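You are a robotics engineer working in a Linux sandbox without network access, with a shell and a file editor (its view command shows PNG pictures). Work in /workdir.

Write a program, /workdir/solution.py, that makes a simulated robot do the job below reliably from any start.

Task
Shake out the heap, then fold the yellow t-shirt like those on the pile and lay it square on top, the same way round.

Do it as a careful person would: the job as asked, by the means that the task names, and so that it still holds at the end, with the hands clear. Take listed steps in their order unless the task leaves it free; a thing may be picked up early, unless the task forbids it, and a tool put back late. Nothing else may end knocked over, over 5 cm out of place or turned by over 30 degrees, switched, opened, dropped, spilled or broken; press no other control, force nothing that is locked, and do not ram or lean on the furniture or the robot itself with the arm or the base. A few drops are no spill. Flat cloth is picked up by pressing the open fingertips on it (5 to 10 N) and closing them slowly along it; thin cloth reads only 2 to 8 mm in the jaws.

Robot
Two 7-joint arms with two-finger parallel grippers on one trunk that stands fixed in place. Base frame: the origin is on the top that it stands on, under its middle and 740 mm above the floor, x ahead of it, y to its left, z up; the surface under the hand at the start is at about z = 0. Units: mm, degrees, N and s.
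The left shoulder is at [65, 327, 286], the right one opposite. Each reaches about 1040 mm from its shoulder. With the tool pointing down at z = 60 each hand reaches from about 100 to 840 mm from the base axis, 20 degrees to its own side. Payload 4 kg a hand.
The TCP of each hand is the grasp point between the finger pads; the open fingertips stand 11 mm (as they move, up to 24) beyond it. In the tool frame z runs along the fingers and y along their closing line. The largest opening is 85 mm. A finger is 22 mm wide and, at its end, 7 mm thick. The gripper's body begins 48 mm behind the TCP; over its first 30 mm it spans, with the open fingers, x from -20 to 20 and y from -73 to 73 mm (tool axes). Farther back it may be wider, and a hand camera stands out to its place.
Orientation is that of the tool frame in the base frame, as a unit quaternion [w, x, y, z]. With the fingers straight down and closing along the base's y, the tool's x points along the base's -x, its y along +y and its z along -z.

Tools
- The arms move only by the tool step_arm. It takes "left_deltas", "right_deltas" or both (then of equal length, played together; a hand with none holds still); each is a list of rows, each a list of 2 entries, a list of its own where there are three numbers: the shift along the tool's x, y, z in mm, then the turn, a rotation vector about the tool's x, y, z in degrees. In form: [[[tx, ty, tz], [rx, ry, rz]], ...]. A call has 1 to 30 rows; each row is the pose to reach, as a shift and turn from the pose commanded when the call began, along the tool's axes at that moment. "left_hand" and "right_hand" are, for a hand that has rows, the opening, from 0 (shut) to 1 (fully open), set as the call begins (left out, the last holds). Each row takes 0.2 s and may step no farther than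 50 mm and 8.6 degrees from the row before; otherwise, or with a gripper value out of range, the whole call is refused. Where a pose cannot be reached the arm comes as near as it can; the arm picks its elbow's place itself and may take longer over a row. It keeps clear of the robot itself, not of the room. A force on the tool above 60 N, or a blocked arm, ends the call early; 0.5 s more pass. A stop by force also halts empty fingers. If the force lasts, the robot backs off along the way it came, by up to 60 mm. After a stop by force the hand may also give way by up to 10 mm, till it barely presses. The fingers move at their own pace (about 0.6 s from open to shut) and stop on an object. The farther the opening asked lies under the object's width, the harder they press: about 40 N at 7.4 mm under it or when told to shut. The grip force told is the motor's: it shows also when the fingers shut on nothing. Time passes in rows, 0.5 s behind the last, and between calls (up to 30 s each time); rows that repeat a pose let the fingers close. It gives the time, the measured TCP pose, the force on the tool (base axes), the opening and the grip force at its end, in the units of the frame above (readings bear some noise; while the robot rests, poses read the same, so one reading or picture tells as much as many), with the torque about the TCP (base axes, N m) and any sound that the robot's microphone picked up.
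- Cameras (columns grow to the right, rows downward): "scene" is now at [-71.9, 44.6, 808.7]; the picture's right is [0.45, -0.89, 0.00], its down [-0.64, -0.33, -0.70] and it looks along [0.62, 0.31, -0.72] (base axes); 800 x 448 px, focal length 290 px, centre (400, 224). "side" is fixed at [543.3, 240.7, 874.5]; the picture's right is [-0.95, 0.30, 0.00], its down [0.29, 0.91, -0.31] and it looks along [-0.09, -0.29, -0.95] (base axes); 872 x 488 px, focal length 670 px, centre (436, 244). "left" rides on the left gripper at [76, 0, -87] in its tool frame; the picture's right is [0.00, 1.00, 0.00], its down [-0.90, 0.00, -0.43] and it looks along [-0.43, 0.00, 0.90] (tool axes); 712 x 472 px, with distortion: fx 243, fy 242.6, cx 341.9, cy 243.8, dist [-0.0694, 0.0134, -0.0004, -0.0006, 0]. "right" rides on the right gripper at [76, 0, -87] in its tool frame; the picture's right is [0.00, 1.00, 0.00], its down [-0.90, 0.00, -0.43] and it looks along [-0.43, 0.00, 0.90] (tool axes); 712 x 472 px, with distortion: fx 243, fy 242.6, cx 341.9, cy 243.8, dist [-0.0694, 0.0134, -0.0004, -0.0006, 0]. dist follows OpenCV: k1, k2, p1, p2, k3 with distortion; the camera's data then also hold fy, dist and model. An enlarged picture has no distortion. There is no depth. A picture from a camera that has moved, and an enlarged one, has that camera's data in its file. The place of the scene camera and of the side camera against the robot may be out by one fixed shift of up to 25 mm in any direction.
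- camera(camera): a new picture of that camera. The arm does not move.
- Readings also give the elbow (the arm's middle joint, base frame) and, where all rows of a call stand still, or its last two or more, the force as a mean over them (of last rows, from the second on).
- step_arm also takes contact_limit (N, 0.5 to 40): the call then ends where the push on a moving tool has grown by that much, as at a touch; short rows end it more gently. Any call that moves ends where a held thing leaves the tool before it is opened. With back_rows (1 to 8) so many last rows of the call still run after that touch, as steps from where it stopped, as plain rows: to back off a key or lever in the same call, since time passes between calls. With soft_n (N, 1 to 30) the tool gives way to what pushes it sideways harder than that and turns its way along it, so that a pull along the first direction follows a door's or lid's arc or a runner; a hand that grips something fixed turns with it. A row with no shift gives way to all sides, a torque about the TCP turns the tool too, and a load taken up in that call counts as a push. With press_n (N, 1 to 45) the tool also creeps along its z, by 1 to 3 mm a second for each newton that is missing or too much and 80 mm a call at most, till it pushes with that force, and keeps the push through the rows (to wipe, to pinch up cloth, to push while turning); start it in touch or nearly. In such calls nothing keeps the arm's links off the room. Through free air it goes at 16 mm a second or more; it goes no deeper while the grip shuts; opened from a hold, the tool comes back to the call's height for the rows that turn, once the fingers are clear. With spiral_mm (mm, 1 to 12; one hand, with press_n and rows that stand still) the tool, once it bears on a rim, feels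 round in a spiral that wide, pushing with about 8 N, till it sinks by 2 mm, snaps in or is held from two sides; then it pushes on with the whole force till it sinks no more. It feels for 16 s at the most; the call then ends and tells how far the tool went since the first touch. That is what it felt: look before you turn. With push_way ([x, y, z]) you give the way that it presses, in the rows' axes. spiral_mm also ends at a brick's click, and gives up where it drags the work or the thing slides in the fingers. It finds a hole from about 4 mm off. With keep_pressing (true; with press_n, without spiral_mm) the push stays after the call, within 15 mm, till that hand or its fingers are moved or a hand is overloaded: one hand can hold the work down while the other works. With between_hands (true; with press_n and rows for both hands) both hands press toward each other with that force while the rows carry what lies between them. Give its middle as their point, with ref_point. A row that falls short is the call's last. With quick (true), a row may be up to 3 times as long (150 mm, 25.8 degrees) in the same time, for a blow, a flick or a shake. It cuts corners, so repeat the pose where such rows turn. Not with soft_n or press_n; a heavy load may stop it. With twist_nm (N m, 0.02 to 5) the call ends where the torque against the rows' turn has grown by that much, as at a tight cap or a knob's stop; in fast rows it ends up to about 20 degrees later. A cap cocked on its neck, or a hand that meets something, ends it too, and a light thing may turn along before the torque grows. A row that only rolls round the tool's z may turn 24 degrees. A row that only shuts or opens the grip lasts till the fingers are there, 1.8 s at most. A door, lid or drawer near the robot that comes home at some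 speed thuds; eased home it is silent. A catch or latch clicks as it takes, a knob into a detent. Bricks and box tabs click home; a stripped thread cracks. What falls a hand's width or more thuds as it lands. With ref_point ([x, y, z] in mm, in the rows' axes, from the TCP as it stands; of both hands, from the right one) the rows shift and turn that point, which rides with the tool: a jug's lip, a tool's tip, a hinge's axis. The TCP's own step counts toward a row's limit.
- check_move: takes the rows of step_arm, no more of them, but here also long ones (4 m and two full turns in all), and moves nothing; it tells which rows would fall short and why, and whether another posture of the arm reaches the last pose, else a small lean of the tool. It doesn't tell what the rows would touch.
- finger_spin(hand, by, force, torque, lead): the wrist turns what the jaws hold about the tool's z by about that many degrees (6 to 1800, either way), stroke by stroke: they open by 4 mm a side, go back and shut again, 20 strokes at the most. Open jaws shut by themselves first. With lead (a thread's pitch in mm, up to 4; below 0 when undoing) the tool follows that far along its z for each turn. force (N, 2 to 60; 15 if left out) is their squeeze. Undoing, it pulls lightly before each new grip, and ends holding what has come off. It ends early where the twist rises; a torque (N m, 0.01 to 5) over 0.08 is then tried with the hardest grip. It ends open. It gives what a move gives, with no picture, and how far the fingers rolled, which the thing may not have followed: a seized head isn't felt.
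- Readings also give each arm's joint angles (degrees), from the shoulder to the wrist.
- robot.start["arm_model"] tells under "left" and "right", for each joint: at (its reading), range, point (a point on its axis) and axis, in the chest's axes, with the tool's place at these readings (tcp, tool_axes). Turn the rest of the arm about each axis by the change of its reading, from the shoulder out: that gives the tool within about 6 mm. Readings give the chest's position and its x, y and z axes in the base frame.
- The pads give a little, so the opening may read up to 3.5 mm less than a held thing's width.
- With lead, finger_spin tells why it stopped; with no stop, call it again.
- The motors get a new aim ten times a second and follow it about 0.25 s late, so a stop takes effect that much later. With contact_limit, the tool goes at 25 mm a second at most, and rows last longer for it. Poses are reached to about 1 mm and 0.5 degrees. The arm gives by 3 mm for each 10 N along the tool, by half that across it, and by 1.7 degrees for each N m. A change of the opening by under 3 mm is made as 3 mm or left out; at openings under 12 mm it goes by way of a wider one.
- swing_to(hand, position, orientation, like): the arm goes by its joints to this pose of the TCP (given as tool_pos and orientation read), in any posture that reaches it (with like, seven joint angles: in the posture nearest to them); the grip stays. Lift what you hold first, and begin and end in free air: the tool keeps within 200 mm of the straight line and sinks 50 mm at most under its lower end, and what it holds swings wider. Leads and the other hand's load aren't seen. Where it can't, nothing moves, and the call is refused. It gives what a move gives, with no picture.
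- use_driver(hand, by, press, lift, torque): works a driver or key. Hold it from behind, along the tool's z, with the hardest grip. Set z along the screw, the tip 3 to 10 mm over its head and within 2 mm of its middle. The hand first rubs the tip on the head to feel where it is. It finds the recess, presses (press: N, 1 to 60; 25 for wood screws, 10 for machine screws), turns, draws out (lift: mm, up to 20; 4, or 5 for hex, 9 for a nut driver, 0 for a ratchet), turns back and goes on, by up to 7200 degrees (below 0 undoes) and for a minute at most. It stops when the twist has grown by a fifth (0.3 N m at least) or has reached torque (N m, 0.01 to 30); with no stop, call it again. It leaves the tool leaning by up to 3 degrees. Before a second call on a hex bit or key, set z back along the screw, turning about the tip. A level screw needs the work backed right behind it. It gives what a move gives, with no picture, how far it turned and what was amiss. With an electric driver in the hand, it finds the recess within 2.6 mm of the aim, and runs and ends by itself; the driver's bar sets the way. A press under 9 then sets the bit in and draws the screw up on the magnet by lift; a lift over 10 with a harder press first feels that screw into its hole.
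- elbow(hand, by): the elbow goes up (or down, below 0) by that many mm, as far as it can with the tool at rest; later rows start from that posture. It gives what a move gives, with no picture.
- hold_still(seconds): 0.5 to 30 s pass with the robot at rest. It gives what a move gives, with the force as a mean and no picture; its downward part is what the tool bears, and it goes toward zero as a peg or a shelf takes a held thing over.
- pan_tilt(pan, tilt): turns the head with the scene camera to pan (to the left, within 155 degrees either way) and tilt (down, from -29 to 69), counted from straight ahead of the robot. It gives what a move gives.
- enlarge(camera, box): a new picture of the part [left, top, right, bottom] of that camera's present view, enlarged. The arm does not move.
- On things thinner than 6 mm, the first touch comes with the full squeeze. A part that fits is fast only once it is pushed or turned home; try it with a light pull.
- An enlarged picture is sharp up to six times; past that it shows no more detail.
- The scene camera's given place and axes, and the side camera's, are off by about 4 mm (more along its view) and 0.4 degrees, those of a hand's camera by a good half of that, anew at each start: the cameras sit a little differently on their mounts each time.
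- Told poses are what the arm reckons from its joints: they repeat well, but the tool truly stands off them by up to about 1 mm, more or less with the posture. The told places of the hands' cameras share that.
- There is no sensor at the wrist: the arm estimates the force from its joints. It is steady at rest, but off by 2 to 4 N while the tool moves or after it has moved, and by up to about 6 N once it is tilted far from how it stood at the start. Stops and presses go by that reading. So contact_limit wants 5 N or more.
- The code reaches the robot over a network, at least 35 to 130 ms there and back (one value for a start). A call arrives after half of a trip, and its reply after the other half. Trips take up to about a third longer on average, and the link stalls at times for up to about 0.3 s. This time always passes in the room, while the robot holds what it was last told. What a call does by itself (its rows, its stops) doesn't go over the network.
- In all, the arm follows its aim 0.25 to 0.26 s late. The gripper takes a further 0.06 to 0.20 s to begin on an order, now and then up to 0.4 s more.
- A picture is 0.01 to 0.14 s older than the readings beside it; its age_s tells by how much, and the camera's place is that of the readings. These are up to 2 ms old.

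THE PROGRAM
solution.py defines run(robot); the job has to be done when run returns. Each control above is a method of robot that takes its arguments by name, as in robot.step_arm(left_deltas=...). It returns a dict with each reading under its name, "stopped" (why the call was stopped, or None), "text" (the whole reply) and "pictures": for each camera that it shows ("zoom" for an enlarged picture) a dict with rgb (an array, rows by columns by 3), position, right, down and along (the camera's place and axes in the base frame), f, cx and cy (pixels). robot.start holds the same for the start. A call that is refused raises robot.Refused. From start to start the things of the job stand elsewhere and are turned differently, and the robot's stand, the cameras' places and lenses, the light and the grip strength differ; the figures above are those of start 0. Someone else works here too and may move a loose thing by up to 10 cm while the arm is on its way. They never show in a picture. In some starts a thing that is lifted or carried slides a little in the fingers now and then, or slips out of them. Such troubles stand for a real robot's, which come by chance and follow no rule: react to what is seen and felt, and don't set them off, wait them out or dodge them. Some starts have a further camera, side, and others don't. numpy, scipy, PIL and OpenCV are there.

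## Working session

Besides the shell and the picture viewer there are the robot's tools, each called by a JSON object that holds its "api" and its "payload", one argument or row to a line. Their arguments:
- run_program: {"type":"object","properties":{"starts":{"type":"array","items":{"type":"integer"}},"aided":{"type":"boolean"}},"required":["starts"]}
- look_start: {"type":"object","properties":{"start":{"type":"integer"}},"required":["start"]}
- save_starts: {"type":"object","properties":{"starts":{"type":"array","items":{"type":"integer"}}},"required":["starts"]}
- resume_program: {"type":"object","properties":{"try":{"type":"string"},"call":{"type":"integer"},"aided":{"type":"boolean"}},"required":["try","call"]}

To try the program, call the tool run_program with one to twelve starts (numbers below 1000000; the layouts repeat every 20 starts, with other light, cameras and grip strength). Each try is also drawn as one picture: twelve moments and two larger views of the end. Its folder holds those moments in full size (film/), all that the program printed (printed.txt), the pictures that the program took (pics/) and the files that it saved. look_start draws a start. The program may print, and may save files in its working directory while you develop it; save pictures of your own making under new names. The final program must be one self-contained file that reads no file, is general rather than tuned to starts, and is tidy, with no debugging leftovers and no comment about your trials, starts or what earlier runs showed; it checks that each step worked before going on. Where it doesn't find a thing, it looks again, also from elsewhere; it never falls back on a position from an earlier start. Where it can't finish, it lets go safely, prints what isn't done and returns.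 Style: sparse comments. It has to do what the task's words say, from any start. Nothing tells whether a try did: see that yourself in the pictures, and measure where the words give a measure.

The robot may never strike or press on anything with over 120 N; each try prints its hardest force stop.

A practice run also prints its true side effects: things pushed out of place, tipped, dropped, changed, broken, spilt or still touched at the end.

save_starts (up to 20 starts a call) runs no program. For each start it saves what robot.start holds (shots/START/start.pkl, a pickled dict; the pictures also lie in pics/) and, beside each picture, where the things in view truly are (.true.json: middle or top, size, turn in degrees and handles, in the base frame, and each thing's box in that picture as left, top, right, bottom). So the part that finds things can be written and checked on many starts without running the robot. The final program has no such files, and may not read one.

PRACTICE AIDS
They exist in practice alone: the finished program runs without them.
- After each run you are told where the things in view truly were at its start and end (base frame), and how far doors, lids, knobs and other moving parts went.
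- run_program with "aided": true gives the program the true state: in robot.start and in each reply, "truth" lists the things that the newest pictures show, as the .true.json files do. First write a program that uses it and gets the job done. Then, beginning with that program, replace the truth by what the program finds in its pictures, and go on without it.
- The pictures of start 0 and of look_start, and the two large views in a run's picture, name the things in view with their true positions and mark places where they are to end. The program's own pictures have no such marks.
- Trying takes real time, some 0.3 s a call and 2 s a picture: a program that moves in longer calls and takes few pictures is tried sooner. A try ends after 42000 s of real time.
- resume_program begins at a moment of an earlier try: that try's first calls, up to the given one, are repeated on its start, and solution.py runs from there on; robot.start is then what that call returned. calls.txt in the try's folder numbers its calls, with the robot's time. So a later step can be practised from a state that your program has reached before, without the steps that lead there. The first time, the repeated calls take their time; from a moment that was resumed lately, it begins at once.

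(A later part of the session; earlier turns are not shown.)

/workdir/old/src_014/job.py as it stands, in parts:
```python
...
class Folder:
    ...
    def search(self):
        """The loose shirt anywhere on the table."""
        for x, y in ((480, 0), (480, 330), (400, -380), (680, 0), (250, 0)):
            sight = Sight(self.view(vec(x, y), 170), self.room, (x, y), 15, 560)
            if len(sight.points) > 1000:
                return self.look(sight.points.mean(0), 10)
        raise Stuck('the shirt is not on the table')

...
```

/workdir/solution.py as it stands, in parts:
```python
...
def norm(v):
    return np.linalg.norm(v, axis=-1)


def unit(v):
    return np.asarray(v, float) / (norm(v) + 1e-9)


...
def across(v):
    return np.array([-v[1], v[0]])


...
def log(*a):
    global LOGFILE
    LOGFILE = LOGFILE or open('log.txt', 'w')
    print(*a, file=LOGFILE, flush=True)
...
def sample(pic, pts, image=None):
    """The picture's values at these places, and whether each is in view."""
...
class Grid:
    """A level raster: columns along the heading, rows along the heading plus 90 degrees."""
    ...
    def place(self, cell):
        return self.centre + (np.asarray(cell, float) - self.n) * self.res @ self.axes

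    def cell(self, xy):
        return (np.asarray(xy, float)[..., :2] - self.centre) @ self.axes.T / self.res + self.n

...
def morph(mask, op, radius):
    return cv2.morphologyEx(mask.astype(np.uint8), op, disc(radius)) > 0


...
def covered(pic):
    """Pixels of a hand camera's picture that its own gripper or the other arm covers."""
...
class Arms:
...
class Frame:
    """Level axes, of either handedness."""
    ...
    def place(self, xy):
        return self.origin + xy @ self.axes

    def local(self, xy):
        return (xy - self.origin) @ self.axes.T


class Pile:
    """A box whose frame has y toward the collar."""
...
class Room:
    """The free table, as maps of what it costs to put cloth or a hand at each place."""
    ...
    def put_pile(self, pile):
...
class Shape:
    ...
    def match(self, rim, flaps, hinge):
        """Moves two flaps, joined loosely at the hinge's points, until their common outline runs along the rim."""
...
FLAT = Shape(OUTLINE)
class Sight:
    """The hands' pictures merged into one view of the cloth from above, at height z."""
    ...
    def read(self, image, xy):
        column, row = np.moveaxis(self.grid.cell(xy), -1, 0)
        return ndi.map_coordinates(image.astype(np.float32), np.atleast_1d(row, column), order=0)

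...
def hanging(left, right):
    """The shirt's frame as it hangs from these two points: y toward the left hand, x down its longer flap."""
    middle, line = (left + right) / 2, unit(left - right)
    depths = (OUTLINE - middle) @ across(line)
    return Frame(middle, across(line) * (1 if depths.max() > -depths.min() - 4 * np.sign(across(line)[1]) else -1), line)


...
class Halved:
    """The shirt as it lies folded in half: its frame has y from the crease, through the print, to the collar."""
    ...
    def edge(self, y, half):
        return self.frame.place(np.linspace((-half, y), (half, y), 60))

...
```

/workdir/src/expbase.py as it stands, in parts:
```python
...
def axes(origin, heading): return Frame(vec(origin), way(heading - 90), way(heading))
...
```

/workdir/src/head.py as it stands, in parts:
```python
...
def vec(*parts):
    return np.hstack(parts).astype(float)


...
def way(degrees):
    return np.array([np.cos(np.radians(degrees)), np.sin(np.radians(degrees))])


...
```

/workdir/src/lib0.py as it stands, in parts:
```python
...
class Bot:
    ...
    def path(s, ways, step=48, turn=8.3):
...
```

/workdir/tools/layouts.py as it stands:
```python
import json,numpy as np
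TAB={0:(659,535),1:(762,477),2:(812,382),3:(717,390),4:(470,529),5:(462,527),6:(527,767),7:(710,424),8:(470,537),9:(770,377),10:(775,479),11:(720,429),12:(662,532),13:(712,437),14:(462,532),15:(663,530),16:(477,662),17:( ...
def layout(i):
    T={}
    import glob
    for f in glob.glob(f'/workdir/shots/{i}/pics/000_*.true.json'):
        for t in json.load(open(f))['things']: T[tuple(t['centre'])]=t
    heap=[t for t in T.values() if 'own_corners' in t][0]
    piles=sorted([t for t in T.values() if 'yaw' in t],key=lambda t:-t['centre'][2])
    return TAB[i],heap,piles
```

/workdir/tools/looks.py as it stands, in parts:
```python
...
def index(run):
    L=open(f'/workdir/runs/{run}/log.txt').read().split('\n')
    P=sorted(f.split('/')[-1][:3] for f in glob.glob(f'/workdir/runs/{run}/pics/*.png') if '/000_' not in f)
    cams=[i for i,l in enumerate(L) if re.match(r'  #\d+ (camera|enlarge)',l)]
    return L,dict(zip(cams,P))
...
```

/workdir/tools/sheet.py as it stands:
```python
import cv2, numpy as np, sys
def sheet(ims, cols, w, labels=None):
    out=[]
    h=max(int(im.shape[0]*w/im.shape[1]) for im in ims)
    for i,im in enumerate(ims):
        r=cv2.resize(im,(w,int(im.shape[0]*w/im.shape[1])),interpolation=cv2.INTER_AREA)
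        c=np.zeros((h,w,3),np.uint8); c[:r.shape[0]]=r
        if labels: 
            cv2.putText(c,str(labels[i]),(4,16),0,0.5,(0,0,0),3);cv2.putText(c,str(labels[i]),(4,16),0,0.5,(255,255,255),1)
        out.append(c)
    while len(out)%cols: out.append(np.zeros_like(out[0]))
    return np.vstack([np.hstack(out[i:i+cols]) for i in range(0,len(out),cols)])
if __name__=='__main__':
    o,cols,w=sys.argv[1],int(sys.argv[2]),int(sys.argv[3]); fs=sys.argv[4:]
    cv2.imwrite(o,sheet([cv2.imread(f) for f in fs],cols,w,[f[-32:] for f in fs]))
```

View /tmp/l.png

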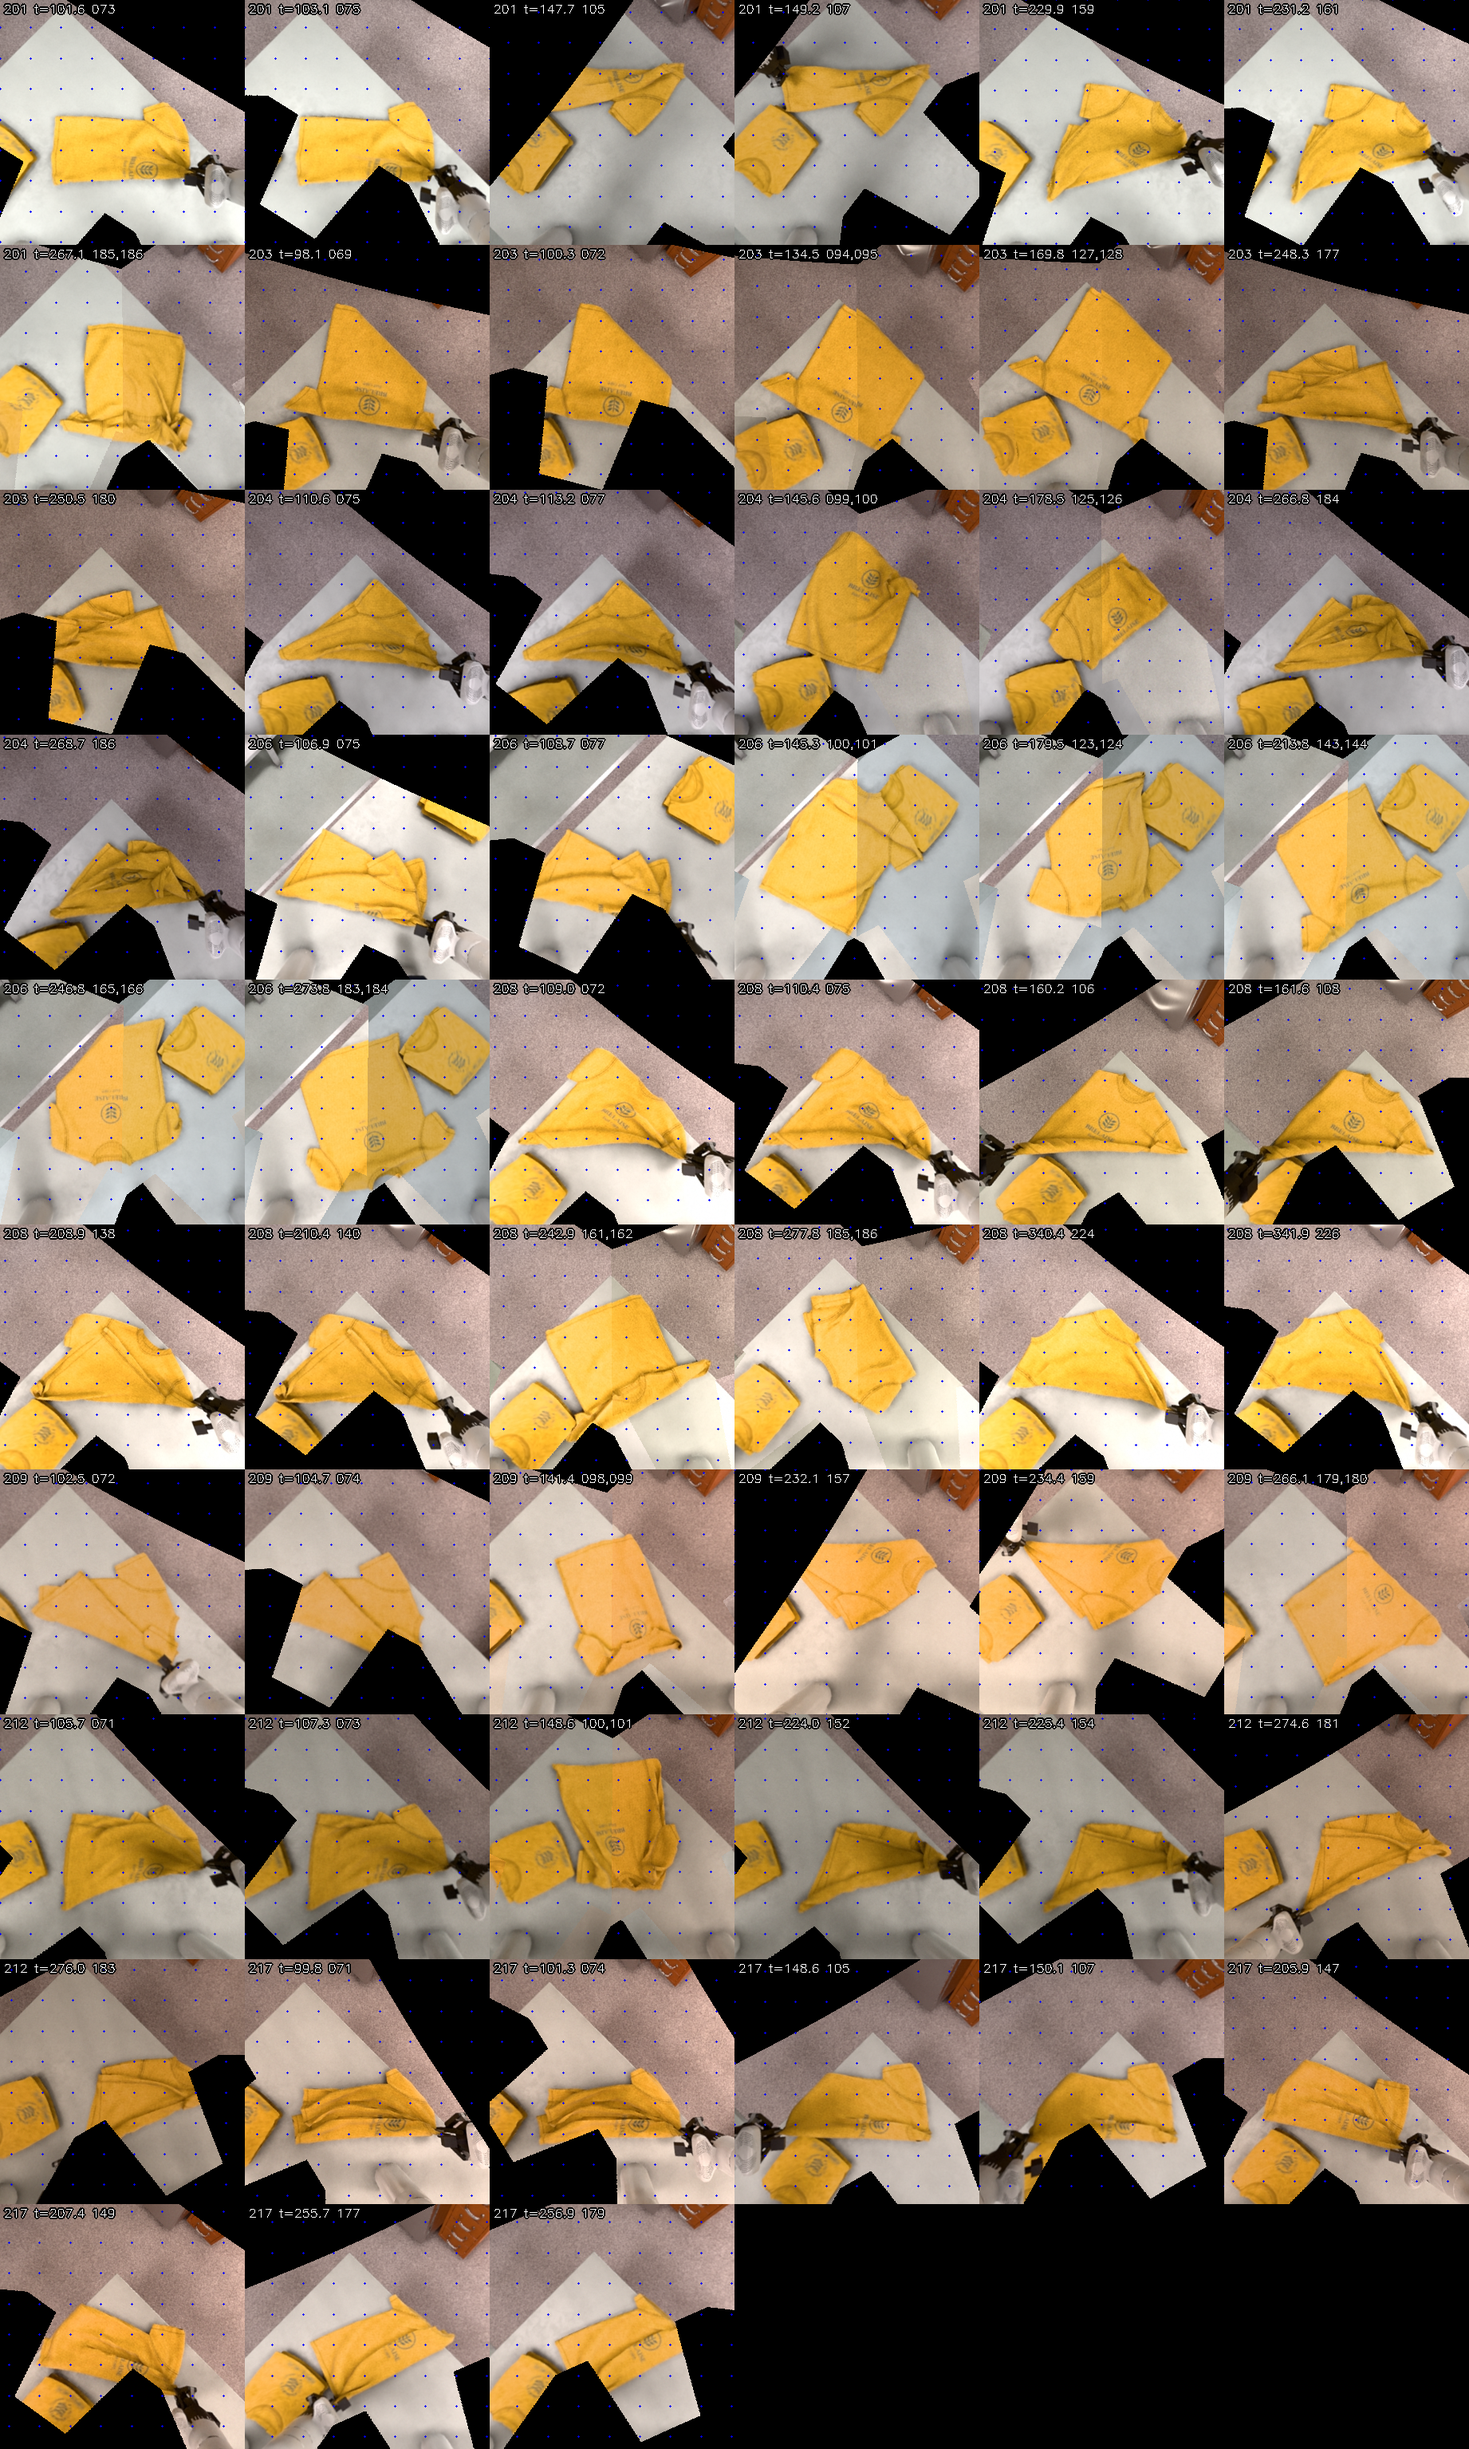

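```bash
cd /workdir; for r in 200 202 215; do echo "== $r"; grep -E 'shirt fit|pairs|waist|halve ' runs/016_start$r/log.txt | cut -c1-170; done; python - <<'E'
import sys; sys.path[:0]=['/workdir','/workdir/tools']
from looks import index
from sheet import sheet
import cv2,glob,re
ims=[];lab=[]
for run,t0,t1 in (('016_start212',105,150),('016_start209',102,142),('016_start204',110,146)):
    L,P=index(run); t=0; k=[]
    for i,l in enumerate(L):
        m=re.search(r' t=(\S+)',l)
        if m: t=float(m[1])
        if i in P and t0<t<t1 and 'camera side' in l: k.append((P[i],t))
    for n,t in k[:4]:
        ims.append(cv2.imread(glob.glob(f'runs/{run}/pics/{n}_*.png')[0])); lab.append(f'{run[9:]} {t}')
    ims+=[ims[-1]*0]*(4-len(k[:4])); lab+=['']*(4-len(k[:4]))
cv2.imwrite('/tmp/s.png',sheet(ims,4,440,lab))
E
```

```text
== 200
shirt fit 0.86 [153.  19.] [-141.  421.] up True [200. 387.] [245. 361.] [135. 421.] [155.  21.]e [-141.  421.]right
   waist False [0.17, 0.19, 0.0, 0.0, 1.0, 0.7, 0.48]
   pairs 6.3[200. 387.][-141.  421.]1
shirt fit 0.94 [195. 394.] [-243.  352.] up True [155.  21.] [155.  75.]
   waist True [0.0, 0.0, 0.7, 0.6, 0.0, 0.02, 1.0]
   halve 0.0 2.1 5.3
== 202
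shirt fit 0.94 [153.  19.] [-237.  370.] up True [200. 387.] [245. 361.] [-135.  421.] [155.  21.]e [-237.  370.]right
   waist False [0.01, 0.0, 0.44, 0.0, 0.42, 0.64, 0.15]
   pairs 2.1[200. 387.][-237.  370.]1
shirt fit 0.96 [200. 387.] [-237.  370.] up True [155.  21.] [-155.   21.] [-155.   75.]
   waist True [0.0, 0.0, 0.38, 1.0, 0.0, 0.0, 1.0]
   halve 0.1 6.6 10.6
== 215
shirt fit 0.93 [129.  19.] [-213.  382.] up True [200. 387.] [245. 361.] [135. 421.] [155.  21.]e [-213.  382.]right
   waist False [0.0, 0.0, 1.0, 0.0, 0.0, 1.0, 0.24]
   pairs 2.5[200. 387.][-213.  382.]1
shirt fit 0.95 [200. 387.] [-213.  382.] up True [155.  21.] [-155.   21.] [-155.   75.] [245. 361.]e
   waist True [0.0, 0.0, 0.38, 1.0, 0.0, 0.0, 1.0]
   halve 0.1 8.5 8.8
```

View /tmp/s.png

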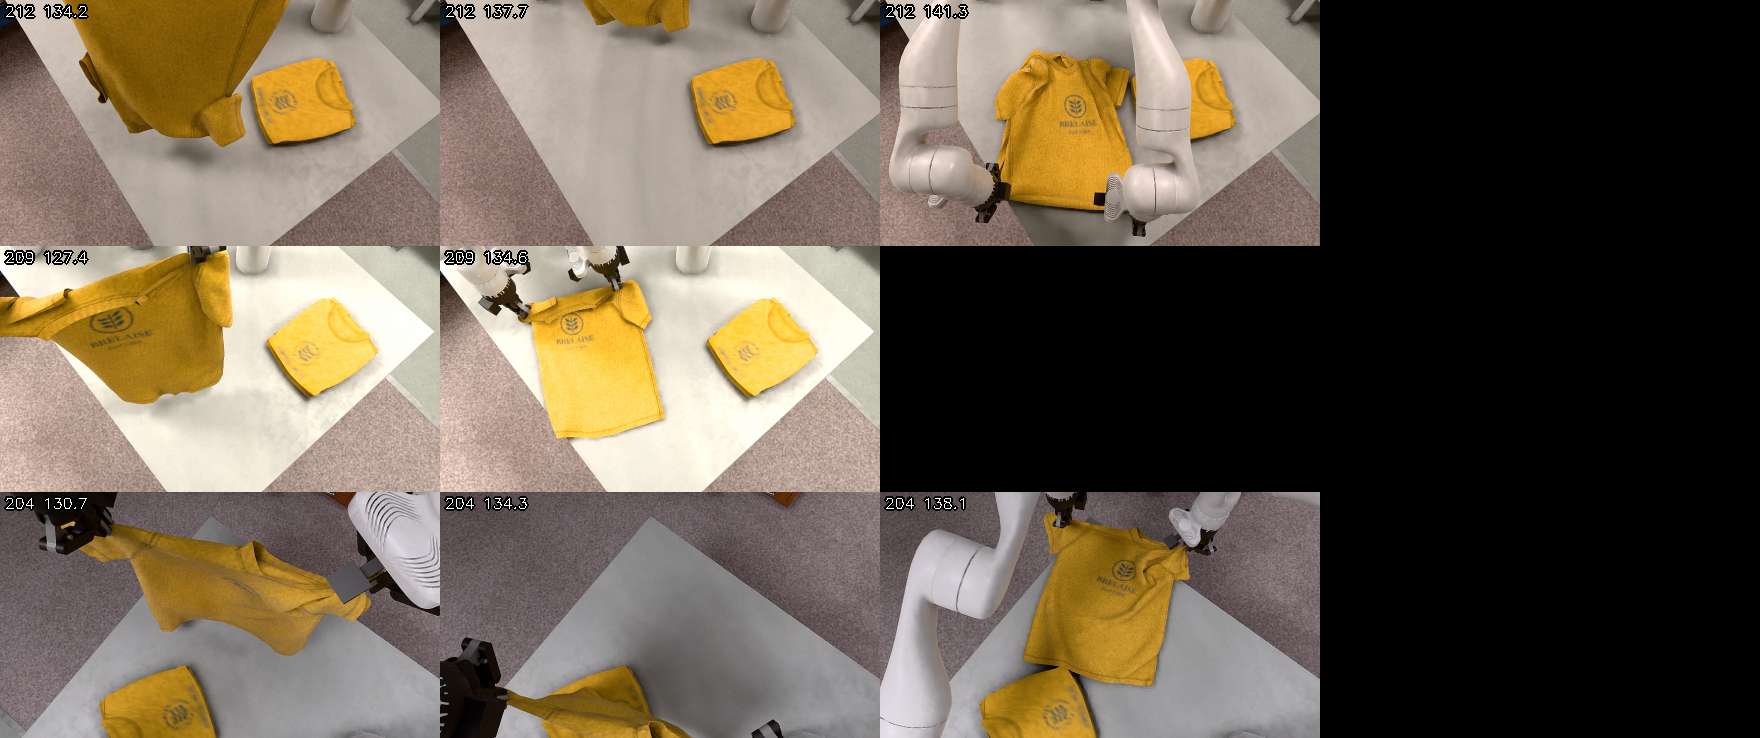

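```bash
cd /workdir; cat > tools/landing.py <<'E'
"landing.py run...: true corners in the lay's frame against the planner's guess"
import sys,re,ast,numpy as np; sys.path[:0]=['/workdir']
import solution as S
PT=np.array([(176,0),(-176,0),(248,323),(-248,323)],float)
for a in sys.argv[1:]:
    L=open(f'/workdir/runs/{a}/log.txt').read().split('\n'); lay=None; sp=[]
    for l in L:
        if re.search(r'/spread \d+ L',l):
            sp.append([np.array(v.split(),float) for v in re.findall(r' [LR]\[([^\]]*)\]',l)])
        t=re.search(r'truth (\[\[.*?\]\]) (\[.*?\])',l)
        if t: T=np.array(ast.literal_eval(t[1]),float)
        m=re.match(r'shirt fit (\S+) \[(.*?)\] \[(.*?)\]',l)
        if (m or l.startswith('   halved')) and len(sp)>1:
            l0,r0=sp[-1]; o=(l0+r0)[:2]/2; y=S.unit((l0-r0)[:2]); x=S.across(y); x=x*np.sign(x@((sp[-2][0]+sp[-2][1])[:2]/2-o)); lay=S.Frame(o,x,y)
            got=lay.local(T[:,:2]); sp=[]
            if m: g=[np.array(m[k].split(),float) for k in (2,3)]
            else: g=list(S.WAIST)
            h=S.hanging(*g).local(PT); want=np.c_[np.abs(h[:,0])-S.PLEAT,h[:,1]]
            s=''
            for k in (0,2):
                w=want[k:k+2]; q=got[k:k+2]
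                if S.norm(w-q).sum()>S.norm(w-q[::-1]).sum(): q=q[::-1]
                s+=' '.join(f'{u}{v-u}' for u,v in zip(w,q) if u[0]>80)+' | '
            print(a[9:],m[1] if m else 'half',*g,round(S.norm((l0-r0)[:2])),s)
E
python tools/landing.py 016_start{200,201,202,203,204,206,207,208,209,212,215,217}
```

```text
200 0.86 [153.  19.] [-141.  421.] 509 [258.  70.][-39. -28.] | [237.  60.][ 15. -68.] [ 125. -233.][-126.  -28.] | 
200 0.94 [195. 394.] [-243.  352.] 447 [371. 163.][ 5. 39.] [ 338. -187.][22. 54.] |  | 
200 half [140. 241.] [-140.  241.] 281 [222. 176.][-19.  14.] [ 222. -176.][-16.  25.] |  | 
201 0.95 [ 9. 19.] [  3. 448.] 440 [148. 236.][-124.  -20.] [166. 231.][ 12. -13.] | [224. -86.][-61. -39.] [234. -93.][-23. -71.] | 
201 0.82 [33. 19.] [-21. 451.] 448 [121. 254.][-87. -24.] [191. 211.][-192.    6.] | [232. -57.][-50. -27.] [ 222. -119.][-26.  33.] | 
201 0.95 [219. 379.] [-159.  163.] 449 [289.  -8.][-116.  121.] [ 114. -313.][-116.  520.] | [ 164. -216.][-122.  -22.] | 
202 0.94 [153.  19.] [-237.  370.] 513 [215.  31.][-41.  30.] | [271. 130.][ 73. -18.] | 
202 0.96 [200. 387.] [-237.  370.] 454 [367. 180.][-6. 22.] [ 353. -172.][ 3. 32.] |  | 
202 half [140. 241.] [-140.  241.] 279 [222. 176.][-15.  -6.] [ 222. -176.][-8. 14.] |  | 
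203 0.96 [240. 346.] [-213.  382.] 474 [331. 191.][ 23. -48.] [ 359. -160.][-133.   47.] |  | 
203 0.96 [245. 361.] [-213.  382.] 476 [345. 177.][  7. -28.] [ 361. -175.][-64.  -4.] |  | 
204 0.88 [153.  19.] [-165.  409.] 513 [248.  58.][-60. -12.] | [247.  76.][ 15. -98.] [ 100. -237.][-100.  -29.] | 
204 0.92 [200. 387.] [-165.  409.] 322 [369. 182.][ 8. -1.] [ 390. -169.][-26.  32.] |  | 
204 half [140. 241.] [-140.  241.] 282 [222. 176.][-12.  -7.] [ 222. -176.][-20.   8.] |  | 
206 0.91 [57. 19.] [-21. 451.] 473 [ 95. 259.][-96. -34.] [214. 197.][-17. -34.] | [223. -46.][-30. -37.] [ 227. -134.][-34. -43.] | 
206 0.95 [-155.   75.] [-200.  387.] 312 [298. 279.][-15. -34.] | [415. -30.][  9. -40.] | 
206 0.94 [-155.   21.] [155.  21.] 319  | [ 283. -248.][29.  5.] [283. 248.][44. 10.] | 
206 0.96 [-200.  387.] [200. 387.] 394 [ 368. -176.][5. 6.] [368. 176.][-17.  -7.] |  | 
206 0.91 [-155.   75.] [155.  21.] 316  | [ 294. -197.][10. 18.] [209. 292.][  64. -112.] | 
207 0.94 [129.  19.] [-21. 451.] 458 [275. 147.][-5. 12.] | [193. -19.][-34. -63.] [ 237. -182.][-15. -51.] | 
207 0.97 [-155.   21.] [-200.  387.] 364 [307. 246.][ 11. -31.] | [418. -66.][ 17. -51.] | 
207 half [140. 241.] [-140.  241.] 279 [222. 176.][  8. -19.] [ 222. -176.][-32.  31.] |  | 
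208 0.94 [153.  19.] [-237.  370.] 508 [215.  31.][-52.  38.] | [271. 130.][ 37. -33.] | 
208 0.97 [159.  85.] [-237.  370.] 512 [246.  22.][-103.   45.] | [226. 177.][-30. -94.] | 
208 0.93 [159.  85.] [-237.  370.] 497 [246.  22.][-52.  53.] | [226. 177.][ 12. -21.] | 
208 0.94 [200. 387.] [-237.  370.] 454 [367. 180.][-26. -17.] [ 353. -172.][-60.  11.] |  | 
209 0.91 [129.  19.] [-165.  409.] 458 [236.  76.][-77.  80.] | [259.  73.][ 46. -89.] [  99. -225.][-21.  -7.] | 
209 0.82 [135. 421.] [-165.  409.] 266 [403. 174.][-18. -50.] [ 389. -177.][-55.  97.] | [ 83. 259.][ -17. -105.] | 
209 0.94 [153.  19.] [-141.  421.] 514 [258.  70.][-28.   9.] | [237.  60.][ 45. -46.] [ 125. -233.][-53. -33.] | 
212 0.93 [159.  37.] [-69. 448.] 489 [292. 105.][-51.  50.] | [198.  28.][ 20. -92.] [ 198. -213.][10. 24.] | 
212 0.86 [155.  21.] [-155.   75.] 321  | [294. 197.][ 63. -81.] [ 209. -292.][ 56. 109.] | 
212 0.87 [159.  61.] [-141.  421.] 473 [277.  67.][-84.  -6.] | [217.  90.][-10. -65.] [ 126. -228.][-124.   43.] | 
215 0.93 [129.  19.] [-213.  382.] 513 [216.  54.][14. -1.] | [276. 110.][63. 11.] | 
215 0.95 [200. 387.] [-213.  382.] 452 [368. 178.][ 3. 24.] [ 363. -174.][-7. 28.] |  | 
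215 half [140. 241.] [-140.  241.] 282 [222. 176.][-8. -7.] [ 222. -176.][-47.  19.] |  | 
217 0.92 [ 9. 19.] [-21. 451.] 445 [146. 247.][-96.   3.] [167. 223.][-71.  -9.] | [240. -70.][-77. -45.] [ 216. -105.][-37. -22.] | 
217 0.97 [33. 19.] [  3. 448.] 445 [122. 244.][-121.  -10.] [191. 219.][-59. -69.] | [217. -73.][-51. -35.] [ 240. -108.][-37. -80.] | 
217 0.94 [ 9. 19.] [ 27. 454.] 438 [149. 230.][-91.   7.] [165. 244.][ 17. -87.] | [207. -96.][-62. -35.] [250. -75.][ -62. -122.] | 
```

```bash
cd /workdir; python - <<'E'
import re,ast,numpy as np,solution as S
for r in (200,215,202,207):
    L=open(f'runs/016_start{r}/log.txt').read().split('\n')
    for l in L:
        m=re.search(r'TRUE PILE (.*)',l)
        if m: (c,y),=ast.literal_eval(m[1])[:1]; F=S.Frame(S.vec(c),S.way(y),S.way(y+90))
        if l.startswith('pile now'): pn=l
        if l.startswith('   stack'):
            k=-int(re.search(r'side (\S+)',l)[1]); P=[np.array(v.split(),float) for v in re.findall(r'\[([^\]]*)\]',l)]
            print(r,c,y,pn); print('   ',*[f'{F.local(p[:2])*[k,1]} z{p[2]} lean{p[4:]@F.axes.T*[k,1]}' for p in P[2:]])
E
grep -h -B0 -A2 '^   neck' runs/016*/log.txt | grep -v '^--' | paste - - - | awk '{print $2,$4,$7,$(NF>12?0:0)}' | cut -c1-110 | sed 's/neck.*shirt fit//' | sort -n | awk '{printf "%s/%s ", $1,$2}'
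```

```text
200 [329.0, 371.0] 59.0 pile now [330. 367.] 147.7 [203. 227.] 28.0
    [-112.   71.] z239.0 lean[-0. -8.] [ -97. -103.] z239.0 lean[-32.   7.] [90. 76.] z61.0 lean[32. -7.] [ 97. -99.] z61.0 lean[0. 8.]
215 [321.0, 318.0] 50.0 pile now [323. 315.] 139.9 [201. 226.] 36.0
    [-112.   66.] z239.0 lean[-0. -8.] [-104. -107.] z239.0 lean[-21.   8.] [89. 67.] z61.0 lean[35. -8.] [  93. -107.] z61.0 lean[0. 8.]
202 [360.0, 577.0] 45.0 pile now [361. 579.] 134.7 [200. 225.] 40.0
    [-110.   74.] z239.0 lean[ 0. -8.] [-119. -100.] z239.0 lean[25.  8.] [94. 73.] z61.0 lean[ 0. -8.] [  88. -101.] z61.0 lean[56. 28.]
207 [277.0, 391.0] 37.0 pile now [281. 386.] 125.9 [200. 227.] 32.0
    [-110.   68.] z240.0 lean[ 0. -8.] [-114. -106.] z240.0 lean[-0.  8.] [95. 64.] z62.0 lean[ 0. -8.] [  90. -110.] z62.0 lean[10.  8.]
-3.6/685 -1.6/817 -1.4/388 -1.2/1003 -0.8/2413 -0.2/1317 -0.1/1233 0.0/1019 0.0/107 0.0/326 0.2/5 1.1/1401 1.4/7 1.8/2 3.0/314 3.4/0 3.9/1788 4.4/1562 5.6/1289 5.6/2460 6.8/453 7.4/1518 7.4/206 7.8/1673 8.2/1620 8.6/2198 8.8/641 9.2/690 9.9/1678 10.7/0 11.2/1307 11.3/1730 11.4/1662 11.5/3 12.7/18 13.7/1739 14.8/612 15.2/11 15.8/332 16.0/18 18.1/6 18.6/1687 18.9/1719 
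```

```bash
cd /workdir; cat tools/fits.py | head -60; cat tools/lays.py | head -30; grep -l '^   halved' runs/*/log.txt runs/*/printed.txt 2>/dev/null
```

```text
"draws the shirt fit on real lays"
import sys,time,pickle; sys.path[:0]=['/workdir','/workdir/tools']
from lays import *; import cv2; from sheet import sheet
def draw(pics,s,sh,res=2.2):
    f=sh.lay; g=S.Grid((190,0),360,res); pl=f.origin+g.xy@f.axes
    best=np.full(pl.shape[:2],np.inf); im=np.zeros(pl.shape[:2]+(3,),np.uint8)
    for p in pics:
        P=np.dstack([pl,np.full(pl.shape[:2],3)]); rgb,seen=S.sample(p,P); seen&=S.sample(p,P,S.covered(p))[0]==0; a=S.norm(pl-p['position'][:2]); k=seen&(a<best); best[k]=a[k]; im[k]=rgb[k][:,::-1]
    im[s.read(s.known,pl)==0]//=2; px=lambda q:g.cell(f.local(q)).astype(np.int32)
    E=S.FLAT.edge; d=sh.hung.local(E)[:,0]
    for q in px(sh.flaps[0].place(E[d>0])): cv2.circle(im,tuple(q.tolist()),0,(0,0,255),-1)
    for q in px(sh.flaps[1].place(E[d<=0])): cv2.circle(im,tuple(q.tolist()),0,(255,0,0),-1)
    for h in sh.holds({}): cv2.drawMarker(im,tuple(px(h.place).tolist()),(0,0,0) if h.flat else (255,0,255),markerSize=9)
    if sh.waist_lies_clear():
        for w in S.WAIST: cv2.circle(im,tuple(px(sh.frame.place(w)).tolist()),4,(0,160,0),-1)
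    return im
def one(c):
    run,ns,o,x,y,sp,t=c; pics=[pic(run,n) for n in ns]; f=S.Frame(o,x,y); r=room(int(run[9:]))
    msgs=[]; S.log=lambda *a: msgs.append(' '.join(map(str,a)).strip())
    s=S.Sight(pics,r,f(190,0),3); sh=S.Shirt(s,f,sp); up=sh.face_up(); im=draw(pics,s,sh)
    return im,f'{run[9:]}/{ns[0]} f{sh.fit:.2f} n{msgs[0][5:]} i{msgs[1][4:]} U{up:d}'
if __name__=='__main__':
    from multiprocessing import Pool
    R=Pool(4).map(one,pickle.load(open('/workdir/tools/cases.pkl','rb')))
    cv2.imwrite('/workdir/v/a.png',sheet([r[0] for r in R],6,327,[r[1] for r in R]))
"real lays as test cases: (name, pics, room, frame, span, truth)"
import sys,re,glob,pickle,ast,numpy as np; sys.path[:0]=['/workdir','/workdir/tools']
import solution as S
from tops import pic
from layouts import layout
class R: start=pickle.load(open('/workdir/shots/0/start.pkl','rb'))
def room(i):
    (a,b),heap,piles=layout(i%20); m=i%20 in(6,16); p=piles[0]
    r=S.Room((np.array([S.way(45+90*k) for k in range(4)]),S.vec(a,900 if m else 800-b,800-a if m else 900,b)),S.Arms(R))
    r.put_pile(S.Pile(*p['centre'][:2],p['yaw']+90,203,228,38)); return r
def old():
    out=[]
    for i,prs in {12:[(67,68),(105,106)],4:[(65,66),(104,105)],2:[(66,67),(104,105)],7:[(66,67),(105,106)],18:[(84,85),(121,122)],0:[(67,68),(93,94)]}.items():
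        L=open(f'/workdir/runs/007_start{i}/log.txt').read().split('\n'); cases=[]
        for k,l in enumerate(L):
            if 'shirt fit' in l:
                lay=[x for x in L[:k] if re.search(r'/lay \d',x)][-2:]; tr=[x for x in L[:k] if 'truth' in x][-1]
                (l0,r0),(l1,r1)=[[np.array(v.split(),float) for v in re.findall(r' [LR]\[([^\]]*)\]',x)] for x in lay]
                y=S.unit((l1-r1)[:2]); x=S.across(y); x*=np.sign(x@(l0+r0-l1-r1)[:2])
                a,b=re.search(r'truth (\[\[.*?\]\]) (\[.*?\])',tr).groups()
                cases.append((S.Frame((l1+r1)[:2]/2,x,y),S.norm((l1-r1)[:2]),np.array(ast.literal_eval(a)+[ast.literal_eval(b)],float)))
        for pr,(f,sp,t) in zip(prs,cases): out.append((f'{i}:{pr[0]}',[pic(f'007_start{i}',n) for n in pr],room(i),f,sp,t))
    return out
runs/011_start103/log.txt
runs/011_start109/log.txt
runs/014_start120/log.txt
runs/016_start200/log.txt
runs/016_start202/log.txt
runs/016_start204/log.txt
runs/016_start207/log.txt
runs/016_start215/log.txt
```

```bash
cd /workdir; cat > tools/cases.py <<'E'
"every look after a lay in a run's log, as a test case"
import sys,re,ast,pickle,numpy as np; sys.path[:0]=['/workdir','/workdir/tools']
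import solution as S; from tops import pic; from looks import index
S.log=lambda *a:None
class R: start=pickle.load(open('/workdir/shots/0/start.pkl','rb'))
V=lambda s:np.array(s.split(),float)
def cases(run):
    L,P=index(run); sp=[]; ns=[]; T=None; out=[]; held={}; poses={}
    for i,l in enumerate(L):
        m=re.match(r'pile \[(.*?)\] (\S+) \[(.*?)\] (\S+) table \[(.*?)\] (\S+)',l)
        if m: rm=(S.vec(V(m[1]),float(m[2]),V(m[3]),float(m[4])),V(m[5]),float(m[6]))
        m=re.search(r' t=(\S+)',l)
        if m: t=float(m[1])
        if re.search(r'/spread \d+ L',l): sp.append([V(v) for v in re.findall(r' [LR]\[([^\]]*)\]',l)]); ns=[]; rel=None
        if 'spread/release' in l and rel is None: rel=re.findall(r' ([LR])\[',l)
        if 'look/view' in l: looking=True
        elif i not in P and 'TRUE' not in l: looking=False
        if i in P and looking: ns.append(P[i])
        m=re.search(r'truth (\[\[.*?\]\]) (\[.*?\])',l)
        if m: T=np.array(ast.literal_eval(m[1])+[ast.literal_eval(m[2])],float)
        m=re.search(r'sight \d+ \[(.*?)\]',l)
        if m and len(sp)>1 and ns:
            l0,r0=sp[-1]; o=(l0+r0)[:2]/2; y=S.unit((l0-r0)[:2]); x=S.across(y); x=x*np.sign(x@((sp[-2][0]+sp[-2][1])[:2]/2-o))
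            span=float(re.findall(r'\nspan (\d+)','\n'.join(L[:i]))[-1]); nxt=' '.join(L[i+1:i+7])
            kind='half' if any('halve/spread' in x for x in L[max(i-45,0):i]) and span<300 else 'ends' if len(rel)==1 or any('by_ends' in x for x in L[i-22:i]) else 'pair'
            g=re.search(r'shirt fit \S+ \[(.*?)\] \[(.*?)\]',nxt)
            out.append(dict(run=run,t=t,ns=ns,lay=(o,x,y),span=span,kind=kind,centre=V(m[1]),room=rm,truth=T,grips=(V(g[1]),V(g[2])) if g else None,
                            held={h:p[:2] for h,p in zip(S.HANDS,sp[-1]) if h[0].upper() not in rel})); sp=[]; ns=[]
    return out
def load(c,z=3):
    p,off,a=c['room']; r=S.Room((np.array([S.way(a+90*k) for k in range(4)]),off),S.Arms(R)); r.put_pile(S.Pile(*p)); r.top=41
    pics=[pic(c['run'],n) for n in c['ns']]
    return pics,r,S.Sight(pics,r,c['centre'],z),S.Frame(*c['lay'])
if __name__=='__main__':
    for a in sys.argv[1:]:
        for c in cases(a): print(a,c['t'],c['kind'],c['ns'],c['span'],c['grips'],list(c['held']))
E
cat > /tmp/t1.py <<'E'
import sys; sys.path[:0]=['/workdir','/workdir/tools']
from cases import *; import cv2; from sheet import sheet; from scipy import ndimage as ndi
ims=[];lab=[]
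for run in ['016_start200','016_start202','016_start204','016_start207','016_start215','014_start120']:
  for c in cases(run):
    if c['kind']!='half': continue
    pics,r,s,lay=load(c,6); h=S.Halved(s,lay)
    if h.frame is None: continue
    f=h.frame
    seams=ndi.maximum_filter(np.clip(s.rough,0,.02),3)*S.morph(s.cloth,cv2.MORPH_ERODE,2); seams=seams-np.median(seams[s.cloth])
    arc,shifts=S.way(np.linspace(198,342,30)).T,S.Grid((0,232),36,2).xy.reshape(-1,1,2)
    best=max(((v.max(),shifts[v.argmax(),0],size) for size in ((62,64),(70,62),(78,60)) for v in [s.read(seams,f.place(shifts+arc*size)).mean(1)]),key=lambda b:b[0])
    print(run,round(best[0]*1000,1),best[1:],'truth neck',f.local(c['truth'][4,:2]),'hem',*f.local(c['truth'][:2,:2]),'cuffs',*f.local(c['truth'][2:4,:2]),'len',round(h.length))
    g=S.Grid((0,120),300,1.3); pl=f.place(g.xy); b=np.full(pl.shape[:2],np.inf); im=np.zeros(pl.shape[:2]+(3,),np.uint8)
    for p in pics:
        P=np.dstack([pl,np.full(pl.shape[:2],6)]); rgb,seen=S.sample(p,P); seen&=S.sample(p,P,S.covered(p))[0]==0; a=S.norm(pl-p['position'][:2]); k=seen&(a<b); b[k]=a[k]; im[k]=rgb[k][:,::-1]
    for q in g.cell(best[1]+arc*best[2]).astype(int): cv2.circle(im,tuple(q.tolist()),0,(0,0,255),-1)
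    for q in g.cell(S.FLAT.edge[S.FLAT.edge[:,1]>238]-(0,238)).astype(int): cv2.circle(im,tuple(q.tolist()),0,(255,0,0),-1)
    ims.append(np.ascontiguousarray(im[::-1][90:-90])); lab.append(run)
cv2.imwrite('/tmp/s.png',sheet(ims,3,ims[0].shape[1],lab))
E
python /tmp/t1.py
```

```text
016_start200 18.7 (array([  6., 226.]), (62, 64)) truth neck [ 13. 231.] hem [-188.  230.] [153. 231.] cuffs [181. 105.] [-224.  106.] len 235
016_start202 17.3 (array([ -6., 232.]), (62, 64)) truth neck [ -2. 236.] hem [-165.  231.] [167. 230.] cuffs [187. 123.] [-177.  101.] len 244
016_start204 13.9 (array([ 16., 226.]), (62, 64)) truth neck [ 22. 226.] hem [-196.  227.] [141. 224.] cuffs [158. 105.] [-201.  138.] len 244
016_start207 18.4 (array([ -2., 230.]), (62, 64)) truth neck [ -7. 234.] hem [-164.  245.] [138. 211.] cuffs [181. 118.] [-187.  100.] len 243
016_start215 18.8 (array([-12., 240.]), (62, 64)) truth neck [-16. 242.] hem [-174.  234.] [153. 203.] cuffs [172. 155.] [-190.  118.] len 249
014_start120 19.1 (array([-10., 228.]), (62, 64)) truth neck [-11. 234.] hem [-161.  218.] [182. 217.] cuffs [180. 127.] [-179.   85.] len 242
```

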